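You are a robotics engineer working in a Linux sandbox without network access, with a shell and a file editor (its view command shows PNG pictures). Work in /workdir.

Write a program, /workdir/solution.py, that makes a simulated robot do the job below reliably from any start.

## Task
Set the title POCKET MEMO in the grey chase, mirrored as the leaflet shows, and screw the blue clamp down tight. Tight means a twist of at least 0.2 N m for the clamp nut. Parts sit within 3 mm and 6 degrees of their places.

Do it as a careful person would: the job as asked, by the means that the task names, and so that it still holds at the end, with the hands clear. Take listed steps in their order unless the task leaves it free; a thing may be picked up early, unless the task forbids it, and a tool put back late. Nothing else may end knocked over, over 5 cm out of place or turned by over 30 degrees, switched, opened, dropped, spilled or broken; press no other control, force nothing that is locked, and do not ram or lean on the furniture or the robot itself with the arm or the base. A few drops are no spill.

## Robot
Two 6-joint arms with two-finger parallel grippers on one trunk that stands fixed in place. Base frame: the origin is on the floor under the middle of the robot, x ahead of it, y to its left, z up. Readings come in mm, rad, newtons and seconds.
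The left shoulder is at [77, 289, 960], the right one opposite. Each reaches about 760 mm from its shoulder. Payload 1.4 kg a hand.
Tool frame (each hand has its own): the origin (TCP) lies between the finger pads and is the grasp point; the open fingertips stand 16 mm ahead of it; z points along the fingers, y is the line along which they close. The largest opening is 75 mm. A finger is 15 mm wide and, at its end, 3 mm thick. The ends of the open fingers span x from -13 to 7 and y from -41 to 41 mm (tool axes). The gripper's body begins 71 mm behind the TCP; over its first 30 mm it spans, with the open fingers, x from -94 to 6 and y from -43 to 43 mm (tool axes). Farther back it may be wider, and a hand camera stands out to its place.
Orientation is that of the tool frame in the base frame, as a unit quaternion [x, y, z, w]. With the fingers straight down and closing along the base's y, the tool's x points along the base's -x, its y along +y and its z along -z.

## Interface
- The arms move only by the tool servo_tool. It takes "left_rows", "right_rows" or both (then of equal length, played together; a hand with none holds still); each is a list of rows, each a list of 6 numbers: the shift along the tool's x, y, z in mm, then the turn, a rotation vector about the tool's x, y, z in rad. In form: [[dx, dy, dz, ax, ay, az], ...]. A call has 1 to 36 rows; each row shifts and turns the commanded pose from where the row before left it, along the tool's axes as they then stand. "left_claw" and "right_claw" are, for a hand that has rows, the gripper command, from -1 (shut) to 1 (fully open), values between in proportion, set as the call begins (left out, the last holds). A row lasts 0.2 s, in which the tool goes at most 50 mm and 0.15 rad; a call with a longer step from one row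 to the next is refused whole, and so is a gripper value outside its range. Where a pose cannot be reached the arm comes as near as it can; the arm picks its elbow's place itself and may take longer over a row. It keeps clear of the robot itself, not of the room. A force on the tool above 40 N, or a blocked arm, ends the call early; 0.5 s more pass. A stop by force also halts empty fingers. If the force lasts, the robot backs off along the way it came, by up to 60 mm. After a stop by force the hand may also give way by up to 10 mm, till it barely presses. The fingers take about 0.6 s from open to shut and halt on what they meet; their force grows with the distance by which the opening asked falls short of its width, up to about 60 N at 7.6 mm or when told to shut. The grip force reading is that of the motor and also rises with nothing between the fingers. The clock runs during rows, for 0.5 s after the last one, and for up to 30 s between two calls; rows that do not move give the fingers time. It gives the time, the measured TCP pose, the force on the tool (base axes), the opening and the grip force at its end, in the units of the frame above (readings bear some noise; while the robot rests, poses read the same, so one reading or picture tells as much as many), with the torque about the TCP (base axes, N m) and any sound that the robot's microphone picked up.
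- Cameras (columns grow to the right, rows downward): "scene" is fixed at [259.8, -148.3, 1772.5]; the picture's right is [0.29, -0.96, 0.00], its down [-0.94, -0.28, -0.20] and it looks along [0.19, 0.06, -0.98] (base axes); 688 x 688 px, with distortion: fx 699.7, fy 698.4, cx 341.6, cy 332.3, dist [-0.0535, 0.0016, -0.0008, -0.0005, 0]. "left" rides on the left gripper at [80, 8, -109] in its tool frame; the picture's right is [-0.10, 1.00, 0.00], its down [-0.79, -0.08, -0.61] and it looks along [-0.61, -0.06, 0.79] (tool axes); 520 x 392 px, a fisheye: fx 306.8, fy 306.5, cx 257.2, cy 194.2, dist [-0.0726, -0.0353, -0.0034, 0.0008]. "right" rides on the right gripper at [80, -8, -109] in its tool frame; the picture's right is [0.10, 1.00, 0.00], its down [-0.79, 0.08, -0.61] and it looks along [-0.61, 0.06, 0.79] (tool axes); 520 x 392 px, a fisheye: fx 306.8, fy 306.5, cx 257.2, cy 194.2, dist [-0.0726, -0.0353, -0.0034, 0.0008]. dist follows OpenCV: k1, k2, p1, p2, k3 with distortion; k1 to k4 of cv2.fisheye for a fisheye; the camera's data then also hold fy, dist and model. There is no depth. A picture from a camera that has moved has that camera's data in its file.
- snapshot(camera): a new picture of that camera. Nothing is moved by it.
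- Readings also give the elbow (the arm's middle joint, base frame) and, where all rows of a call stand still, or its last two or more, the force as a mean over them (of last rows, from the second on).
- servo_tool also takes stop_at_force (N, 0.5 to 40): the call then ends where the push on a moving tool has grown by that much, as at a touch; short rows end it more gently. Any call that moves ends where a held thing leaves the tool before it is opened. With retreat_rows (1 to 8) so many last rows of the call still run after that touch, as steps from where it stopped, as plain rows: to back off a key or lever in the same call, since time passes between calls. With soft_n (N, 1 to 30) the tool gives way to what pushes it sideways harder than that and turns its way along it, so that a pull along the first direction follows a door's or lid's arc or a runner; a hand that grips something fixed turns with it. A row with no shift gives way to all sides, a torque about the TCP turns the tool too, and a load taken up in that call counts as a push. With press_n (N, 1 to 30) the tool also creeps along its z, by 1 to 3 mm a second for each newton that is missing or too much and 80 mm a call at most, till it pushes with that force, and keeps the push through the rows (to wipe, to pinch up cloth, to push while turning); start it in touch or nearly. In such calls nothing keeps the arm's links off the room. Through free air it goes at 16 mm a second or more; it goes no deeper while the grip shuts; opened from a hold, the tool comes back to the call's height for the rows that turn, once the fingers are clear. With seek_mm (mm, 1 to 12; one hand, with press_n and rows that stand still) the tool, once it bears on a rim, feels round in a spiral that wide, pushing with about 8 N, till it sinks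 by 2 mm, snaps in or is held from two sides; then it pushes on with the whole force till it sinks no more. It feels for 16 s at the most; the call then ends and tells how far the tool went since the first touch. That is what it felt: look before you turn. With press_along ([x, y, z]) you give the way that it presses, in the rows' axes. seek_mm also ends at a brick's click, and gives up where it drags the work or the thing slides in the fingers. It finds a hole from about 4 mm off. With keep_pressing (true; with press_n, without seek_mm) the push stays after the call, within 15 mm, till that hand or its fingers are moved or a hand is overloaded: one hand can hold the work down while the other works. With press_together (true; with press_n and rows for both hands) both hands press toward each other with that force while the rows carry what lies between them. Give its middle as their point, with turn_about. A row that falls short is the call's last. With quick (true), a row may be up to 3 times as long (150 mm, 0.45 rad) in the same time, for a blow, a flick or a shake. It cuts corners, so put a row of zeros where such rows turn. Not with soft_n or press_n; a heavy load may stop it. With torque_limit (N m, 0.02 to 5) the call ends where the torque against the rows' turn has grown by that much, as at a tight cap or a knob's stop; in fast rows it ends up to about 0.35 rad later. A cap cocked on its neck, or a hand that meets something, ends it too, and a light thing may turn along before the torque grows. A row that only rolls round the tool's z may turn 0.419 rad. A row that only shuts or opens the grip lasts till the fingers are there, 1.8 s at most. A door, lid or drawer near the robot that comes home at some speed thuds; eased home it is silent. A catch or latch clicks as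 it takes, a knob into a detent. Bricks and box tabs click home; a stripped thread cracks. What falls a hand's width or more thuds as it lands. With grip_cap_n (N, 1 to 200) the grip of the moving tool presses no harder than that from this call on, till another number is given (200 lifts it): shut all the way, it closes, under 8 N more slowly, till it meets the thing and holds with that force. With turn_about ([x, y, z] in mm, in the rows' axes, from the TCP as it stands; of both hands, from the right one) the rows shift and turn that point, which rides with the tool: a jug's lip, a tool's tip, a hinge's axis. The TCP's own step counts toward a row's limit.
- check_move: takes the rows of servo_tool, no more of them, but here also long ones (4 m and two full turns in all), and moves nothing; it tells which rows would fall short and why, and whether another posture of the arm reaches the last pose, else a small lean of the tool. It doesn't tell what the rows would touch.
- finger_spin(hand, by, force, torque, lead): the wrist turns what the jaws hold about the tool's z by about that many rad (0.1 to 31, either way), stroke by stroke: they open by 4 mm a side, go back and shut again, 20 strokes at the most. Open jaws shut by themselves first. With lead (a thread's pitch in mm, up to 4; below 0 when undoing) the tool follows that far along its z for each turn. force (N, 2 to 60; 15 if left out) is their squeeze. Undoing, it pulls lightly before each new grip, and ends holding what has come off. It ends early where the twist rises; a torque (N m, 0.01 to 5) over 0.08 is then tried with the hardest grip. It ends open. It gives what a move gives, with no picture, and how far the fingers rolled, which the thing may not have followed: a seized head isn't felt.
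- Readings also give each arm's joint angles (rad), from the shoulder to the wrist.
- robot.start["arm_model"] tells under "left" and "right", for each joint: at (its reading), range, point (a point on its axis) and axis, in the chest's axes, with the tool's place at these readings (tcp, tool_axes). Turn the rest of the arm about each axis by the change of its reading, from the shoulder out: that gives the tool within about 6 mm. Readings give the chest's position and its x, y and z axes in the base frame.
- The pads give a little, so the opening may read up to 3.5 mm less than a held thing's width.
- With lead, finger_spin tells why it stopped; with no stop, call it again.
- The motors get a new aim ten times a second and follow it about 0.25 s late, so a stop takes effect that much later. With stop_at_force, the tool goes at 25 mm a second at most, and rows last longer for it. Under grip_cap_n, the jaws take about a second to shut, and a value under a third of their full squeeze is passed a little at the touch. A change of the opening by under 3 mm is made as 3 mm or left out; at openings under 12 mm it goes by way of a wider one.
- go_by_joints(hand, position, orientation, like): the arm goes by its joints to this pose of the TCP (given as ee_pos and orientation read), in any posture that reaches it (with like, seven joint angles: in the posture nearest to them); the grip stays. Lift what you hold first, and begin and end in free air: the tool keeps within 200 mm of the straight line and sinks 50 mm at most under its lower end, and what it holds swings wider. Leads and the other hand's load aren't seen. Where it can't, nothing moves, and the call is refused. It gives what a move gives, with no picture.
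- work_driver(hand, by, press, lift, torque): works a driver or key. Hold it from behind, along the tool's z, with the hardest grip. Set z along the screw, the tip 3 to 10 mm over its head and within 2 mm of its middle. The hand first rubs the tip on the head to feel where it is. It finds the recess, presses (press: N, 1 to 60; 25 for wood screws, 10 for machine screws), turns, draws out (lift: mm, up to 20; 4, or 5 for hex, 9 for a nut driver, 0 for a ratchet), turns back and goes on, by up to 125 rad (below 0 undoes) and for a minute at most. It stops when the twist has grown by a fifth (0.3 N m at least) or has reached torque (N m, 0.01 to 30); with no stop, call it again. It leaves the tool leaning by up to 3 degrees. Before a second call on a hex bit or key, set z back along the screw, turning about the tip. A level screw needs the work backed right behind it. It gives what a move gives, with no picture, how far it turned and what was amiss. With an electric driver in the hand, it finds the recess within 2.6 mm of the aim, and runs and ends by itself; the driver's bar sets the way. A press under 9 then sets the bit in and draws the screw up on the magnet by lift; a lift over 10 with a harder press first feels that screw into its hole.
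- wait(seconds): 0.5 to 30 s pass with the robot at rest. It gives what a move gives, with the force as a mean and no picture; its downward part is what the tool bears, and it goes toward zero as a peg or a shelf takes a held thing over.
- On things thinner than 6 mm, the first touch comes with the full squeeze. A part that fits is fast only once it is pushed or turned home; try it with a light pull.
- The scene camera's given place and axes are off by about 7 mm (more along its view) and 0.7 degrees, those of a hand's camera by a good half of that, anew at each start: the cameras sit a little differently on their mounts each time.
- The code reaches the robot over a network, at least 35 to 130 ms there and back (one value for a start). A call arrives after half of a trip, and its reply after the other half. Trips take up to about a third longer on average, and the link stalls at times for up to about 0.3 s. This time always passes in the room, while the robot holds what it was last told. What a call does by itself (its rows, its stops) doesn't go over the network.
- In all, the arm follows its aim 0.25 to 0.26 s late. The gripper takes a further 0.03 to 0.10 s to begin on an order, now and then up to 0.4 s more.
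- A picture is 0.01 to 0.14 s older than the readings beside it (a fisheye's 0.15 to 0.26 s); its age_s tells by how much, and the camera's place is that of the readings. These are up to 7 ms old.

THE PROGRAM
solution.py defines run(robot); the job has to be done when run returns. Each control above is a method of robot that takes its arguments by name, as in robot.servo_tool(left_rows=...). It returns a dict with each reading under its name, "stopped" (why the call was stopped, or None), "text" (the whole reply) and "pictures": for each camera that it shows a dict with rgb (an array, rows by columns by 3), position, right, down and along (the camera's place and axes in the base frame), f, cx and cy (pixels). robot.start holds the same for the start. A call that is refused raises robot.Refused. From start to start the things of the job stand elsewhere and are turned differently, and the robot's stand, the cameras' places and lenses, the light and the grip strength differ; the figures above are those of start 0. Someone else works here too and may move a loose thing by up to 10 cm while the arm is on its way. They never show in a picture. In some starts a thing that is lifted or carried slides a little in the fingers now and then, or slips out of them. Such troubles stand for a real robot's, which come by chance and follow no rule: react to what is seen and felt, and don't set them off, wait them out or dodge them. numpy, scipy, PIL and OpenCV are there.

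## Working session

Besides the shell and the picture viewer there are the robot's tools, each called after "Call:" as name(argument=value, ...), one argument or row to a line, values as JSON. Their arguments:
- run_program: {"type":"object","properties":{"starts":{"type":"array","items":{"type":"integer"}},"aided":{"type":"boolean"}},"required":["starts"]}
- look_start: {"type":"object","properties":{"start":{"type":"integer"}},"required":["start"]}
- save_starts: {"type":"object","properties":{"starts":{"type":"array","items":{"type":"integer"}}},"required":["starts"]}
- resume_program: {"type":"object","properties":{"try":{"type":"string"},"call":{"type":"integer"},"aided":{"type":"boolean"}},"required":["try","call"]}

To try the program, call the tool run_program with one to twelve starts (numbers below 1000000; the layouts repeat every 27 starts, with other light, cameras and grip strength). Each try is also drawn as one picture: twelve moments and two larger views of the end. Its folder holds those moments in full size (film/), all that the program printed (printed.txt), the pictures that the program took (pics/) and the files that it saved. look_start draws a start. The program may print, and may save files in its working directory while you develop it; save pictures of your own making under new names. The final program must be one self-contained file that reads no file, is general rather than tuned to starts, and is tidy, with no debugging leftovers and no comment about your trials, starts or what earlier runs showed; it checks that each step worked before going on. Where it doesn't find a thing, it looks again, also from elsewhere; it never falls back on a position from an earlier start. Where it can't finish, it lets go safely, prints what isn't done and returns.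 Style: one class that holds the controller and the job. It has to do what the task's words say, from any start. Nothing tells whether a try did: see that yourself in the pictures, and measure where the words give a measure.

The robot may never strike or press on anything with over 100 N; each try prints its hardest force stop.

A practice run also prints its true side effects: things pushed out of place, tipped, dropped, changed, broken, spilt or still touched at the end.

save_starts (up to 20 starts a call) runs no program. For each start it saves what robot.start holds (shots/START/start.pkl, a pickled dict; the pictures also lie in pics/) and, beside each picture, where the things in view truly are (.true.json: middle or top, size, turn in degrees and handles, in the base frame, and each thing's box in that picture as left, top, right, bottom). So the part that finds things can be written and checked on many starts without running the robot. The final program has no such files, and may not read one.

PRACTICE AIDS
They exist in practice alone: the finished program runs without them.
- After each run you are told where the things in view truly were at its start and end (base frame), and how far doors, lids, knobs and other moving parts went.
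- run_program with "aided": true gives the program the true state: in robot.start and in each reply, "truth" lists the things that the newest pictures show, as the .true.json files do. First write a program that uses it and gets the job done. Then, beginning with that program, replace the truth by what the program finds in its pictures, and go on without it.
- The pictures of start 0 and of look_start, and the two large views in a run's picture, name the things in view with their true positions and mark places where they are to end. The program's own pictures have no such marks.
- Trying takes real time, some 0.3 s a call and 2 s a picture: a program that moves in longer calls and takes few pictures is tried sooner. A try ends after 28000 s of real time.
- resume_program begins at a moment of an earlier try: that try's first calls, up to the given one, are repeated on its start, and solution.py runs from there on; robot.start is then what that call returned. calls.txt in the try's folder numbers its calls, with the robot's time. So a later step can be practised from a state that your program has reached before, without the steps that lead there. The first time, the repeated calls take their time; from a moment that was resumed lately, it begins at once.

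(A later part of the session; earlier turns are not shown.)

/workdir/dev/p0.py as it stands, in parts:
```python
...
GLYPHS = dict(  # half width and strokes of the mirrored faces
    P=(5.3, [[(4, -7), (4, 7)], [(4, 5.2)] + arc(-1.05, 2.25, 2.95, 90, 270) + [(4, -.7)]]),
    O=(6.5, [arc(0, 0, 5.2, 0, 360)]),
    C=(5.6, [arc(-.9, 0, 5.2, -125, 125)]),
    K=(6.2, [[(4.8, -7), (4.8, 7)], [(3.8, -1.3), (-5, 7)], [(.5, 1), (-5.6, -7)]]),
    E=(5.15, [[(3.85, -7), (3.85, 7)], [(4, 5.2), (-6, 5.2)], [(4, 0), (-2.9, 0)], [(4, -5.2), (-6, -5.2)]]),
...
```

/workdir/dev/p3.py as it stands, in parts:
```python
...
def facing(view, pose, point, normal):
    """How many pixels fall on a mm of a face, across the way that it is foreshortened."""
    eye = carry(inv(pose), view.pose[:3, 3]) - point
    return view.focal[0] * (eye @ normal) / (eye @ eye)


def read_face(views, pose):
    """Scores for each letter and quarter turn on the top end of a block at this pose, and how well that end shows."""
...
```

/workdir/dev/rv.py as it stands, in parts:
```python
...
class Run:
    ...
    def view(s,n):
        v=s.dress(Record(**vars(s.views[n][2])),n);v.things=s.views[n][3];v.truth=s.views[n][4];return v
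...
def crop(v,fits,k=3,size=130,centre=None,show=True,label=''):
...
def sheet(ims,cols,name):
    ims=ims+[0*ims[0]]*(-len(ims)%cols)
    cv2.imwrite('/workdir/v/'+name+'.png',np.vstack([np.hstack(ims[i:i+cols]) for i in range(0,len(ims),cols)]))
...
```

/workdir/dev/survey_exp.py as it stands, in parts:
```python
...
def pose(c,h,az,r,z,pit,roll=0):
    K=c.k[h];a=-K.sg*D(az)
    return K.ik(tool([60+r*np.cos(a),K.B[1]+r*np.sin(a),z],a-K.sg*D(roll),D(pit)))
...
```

View /workdir/v/r.png

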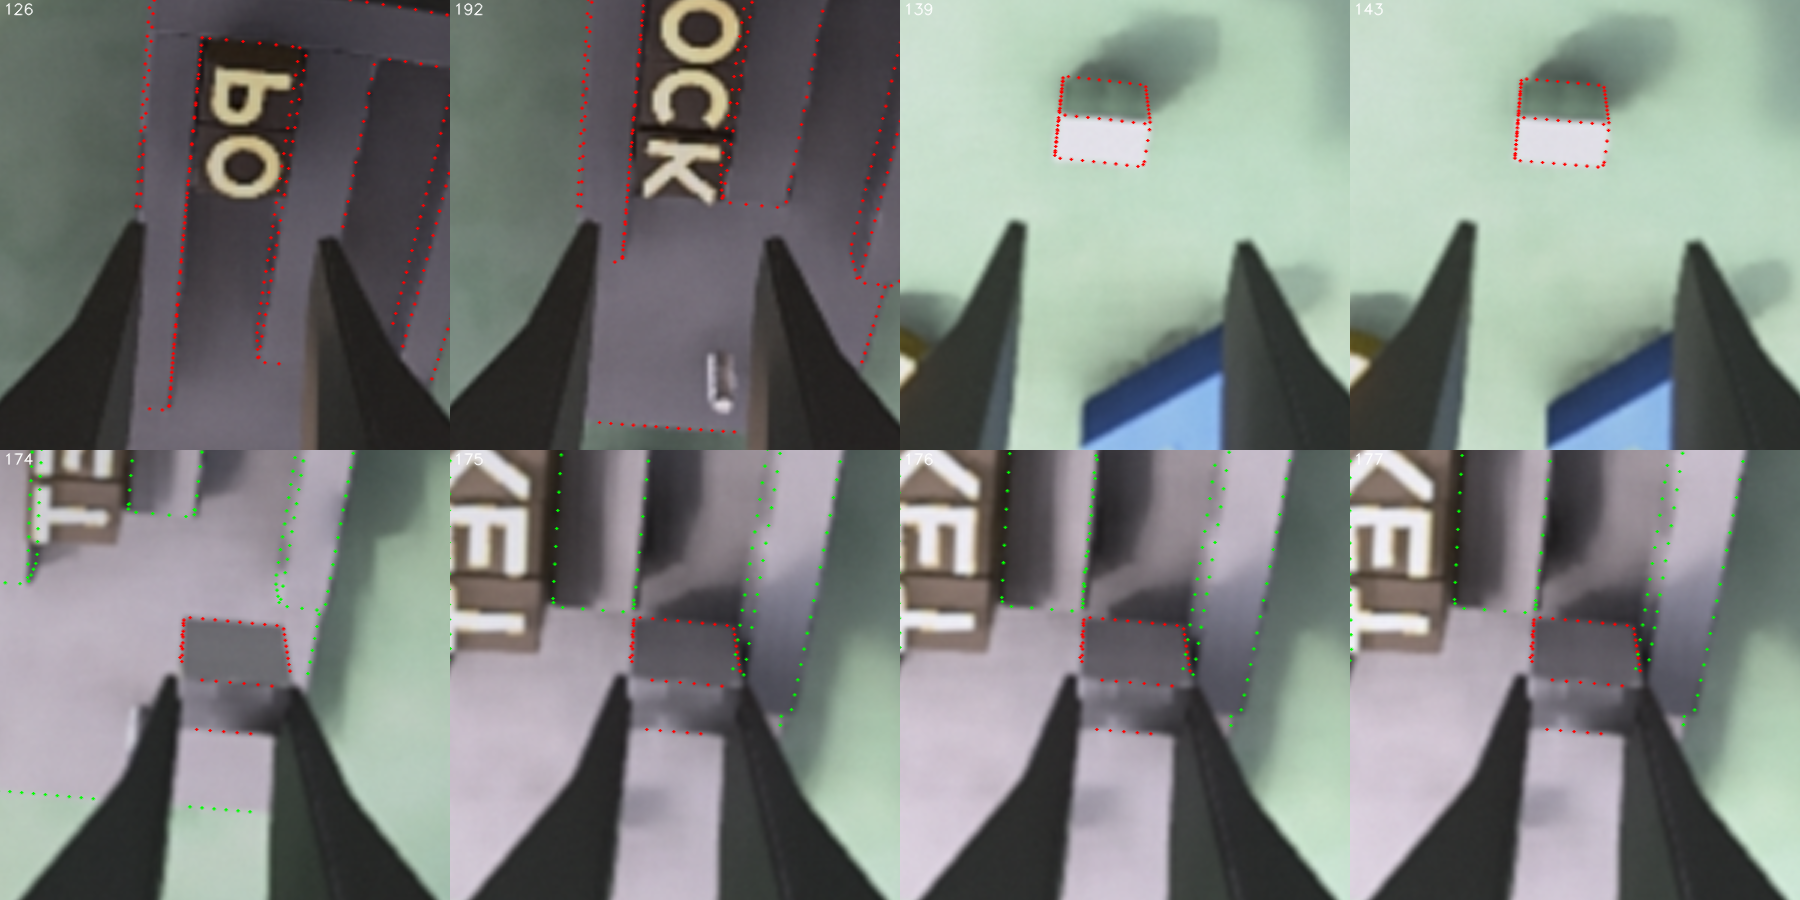

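```bash
cd /workdir/dev; cat > a.py <<'E'
from rv import *
np.set_printoptions(precision=0,suppress=True,linewidth=200)
for s,hand in ((11,'right'),(19,'left'),(1,'right')):
  R=Run('024_start%d'%s)
  G=[l for l in R.log if l[0]=='glide' and l[2]==hand and l[6] and l[7]<1]
  for a in range(0,len(G),14):
    g=G[a:a+14]; tr=np.array([l[5]-l[4] for l in g])*1e3; mv=np.array([l[4]-l[3] for l in g])*1e3
    hi=np.array([tr[mv[:,j]>2,j].mean() if (mv[:,j]>2).any() else np.nan for j in range(6)]);lo=np.array([tr[mv[:,j]<-2,j].mean() if (mv[:,j]<-2).any() else np.nan for j in range(6)])
    print(s,g[0][1],'mid',(hi+lo)/2,'half',(hi-lo)/2)
E
python3 a.py
```

```text
11 25 mid [ -1.   4. -11.  -2.   6.   2.] half [ 5. 24.  8.  9.  6. 13.]
11 46 mid [-3.  3. -9.  1.  1.  2.] half [ 6. 25. 10.  8. 10. 12.]
11 97 mid [-8. -4. -6. -2. -0.  8.] half [ 1. 26.  9.  9.  9. 11.]
11 124 mid [nan -2. -0. -3. nan 11.] half [nan 21.  9.  7. nan  9.]
11 170 mid [-12.  -1.  -0.  -4. -11.  15.] half [-0. 22.  6.  6. -0.  8.]
19 25 mid [-3.  1. -5. -2.  4.  2.] half [ 2. 25. 13.  8.  5.  9.]
19 63 mid [ -6.   1. -13.   5.  nan   3.] half [ 3. 26. 11.  5. nan  9.]
19 83 mid [ -3.   0. -13.   3.   4.   2.] half [ 4. 26. 10.  7.  5.  8.]
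19 147 mid [-1.  1. -9.  3. nan  4.] half [ 4. 25. 12.  7. nan  9.]
19 170 mid [  8.  -1. -12.   5.  -2.   1.] half [-1. 29.  7.  4.  6.  9.]
1 25 mid [ 1. -1. -4. -3.  1. -1.] half [ 6. 25.  9.  8.  8. 11.]
1 122 mid [ 3.  1. -4. -2.  2. -5.] half [ 6. 23. 10.  6. 10.  9.]
1 178 mid [ 10.   1.  -6.   2.  -8. -15.] half [ 2. 19. 13.  7.  1.  2.]
```

```bash
cd /workdir/dev; cat > a.py <<'E'
from rv import *
rows=[]
for s in (16,19,1,11):
  R=Run('024_start%d'%s)
  for n,F in R.fits.items():
    for f in F:
      if f.kind in GLYPHS:
        v=R.view(n)
        if v.arm.held: continue
        sc,sh=read_face([v],f.pose); i=list(GLYPHS).index(f.kind); own=sc[i,0]; o=sc.copy(); o[i]=0
        rows.append((facing(v,f.pose,Z*11.5,Z),own,o.max(),f.score,f.pose[2,3]>763,s,n))
r=np.array(rows)
for a,b in ((0,.35),(.35,.6),(.6,.9),(.9,1.3),(1.3,3)):
  for seated in (0,1):
    m=(r[:,0]>=a)&(r[:,0]<b)&(r[:,4]==seated)
    if m.any(): print(a,b,seated,m.sum(),'own',np.percentile(r[m,1],[0,10,50]),'other-own',np.percentile(r[m,2]-r[m,1],[50,90,100]),'edge',np.percentile(r[m,3],[0,10,50]))
print(r[(r[:,0]>.6)&(r[:,1]<.6)])
E
python3 a.py
```

```text
0 0.35 0 6 own [0. 0. 0.] other-own [0. 0. 0.] edge [0.38 0.38 0.49]
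0.35 0.6 0 3 own [-0.07 -0.06 -0.04] other-own [0.17 0.19 0.19] edge [0.37 0.38 0.4 ]
0.6 0.9 0 21 own [0.31 0.5  0.64] other-own [-0.08 -0.02  0.13] edge [0.46 0.54 0.61]
0.9 1.3 0 40 own [0.57 0.63 0.74] other-own [-0.11 -0.03  0.04] edge [0.39 0.52 0.63]
1.3 3 0 89 own [0.   0.71 0.83] other-own [-0.13 -0.07  0.05] edge [0.44 0.59 0.68]
1.3 3 1 18 own [0.76 0.85 0.89] other-own [-0.16 -0.1   0.17] edge [0.39 0.43 0.5 ]
[[  0.79   0.59   0.54   0.62   0.    19.    28.  ]
 [  1.09   0.57   0.41   0.66   0.    19.    62.  ]
 [  1.91   0.46   0.41   0.54   0.    19.    77.  ]
 [  1.94   0.39   0.44   0.53   0.    19.    78.  ]
 [  1.9    0.47   0.41   0.62   0.    19.    79.  ]
 [  0.81   0.34   0.47   0.54   0.    19.   117.  ]
 [  0.62   0.31   0.42   0.55   0.    19.   158.  ]
 [  1.95   0.58   0.54   0.68   0.     1.   176.  ]
 [  1.08   0.59   0.54   0.62   0.    11.    35.  ]
 [  0.78   0.5    0.42   0.46   0.    11.    51.  ]
 [  1.74   0.     0.     0.61   0.    11.   121.  ]]
```

```bash
cd /workdir/dev; cat >> a.py <<'E'
bad=r[(r[:,0]>.9)&((r[:,1]<.6)|(r[:,2]>r[:,1]-.01))]
ims=[]
for b in bad[:12]:
    R=Run('024_start%d'%b[5]);n=int(b[6]);v=R.view(n);f=[f for f in R.fits[n] if f.kind in GLYPHS][0]
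    sc,_=read_face([v],f.pose);i=np.unravel_index(sc.argmax(),sc.shape)
    ims.append(crop(v,[f],4,60,show=False,label='%d %s %.2f %s%d %.2f'%(n,f.kind,b[1],list(GLYPHS)[i[0]],i[1],b[2])))
sheet(ims,6,'r')
E
python3 a.py >/dev/null
```

```text
(no output)
```

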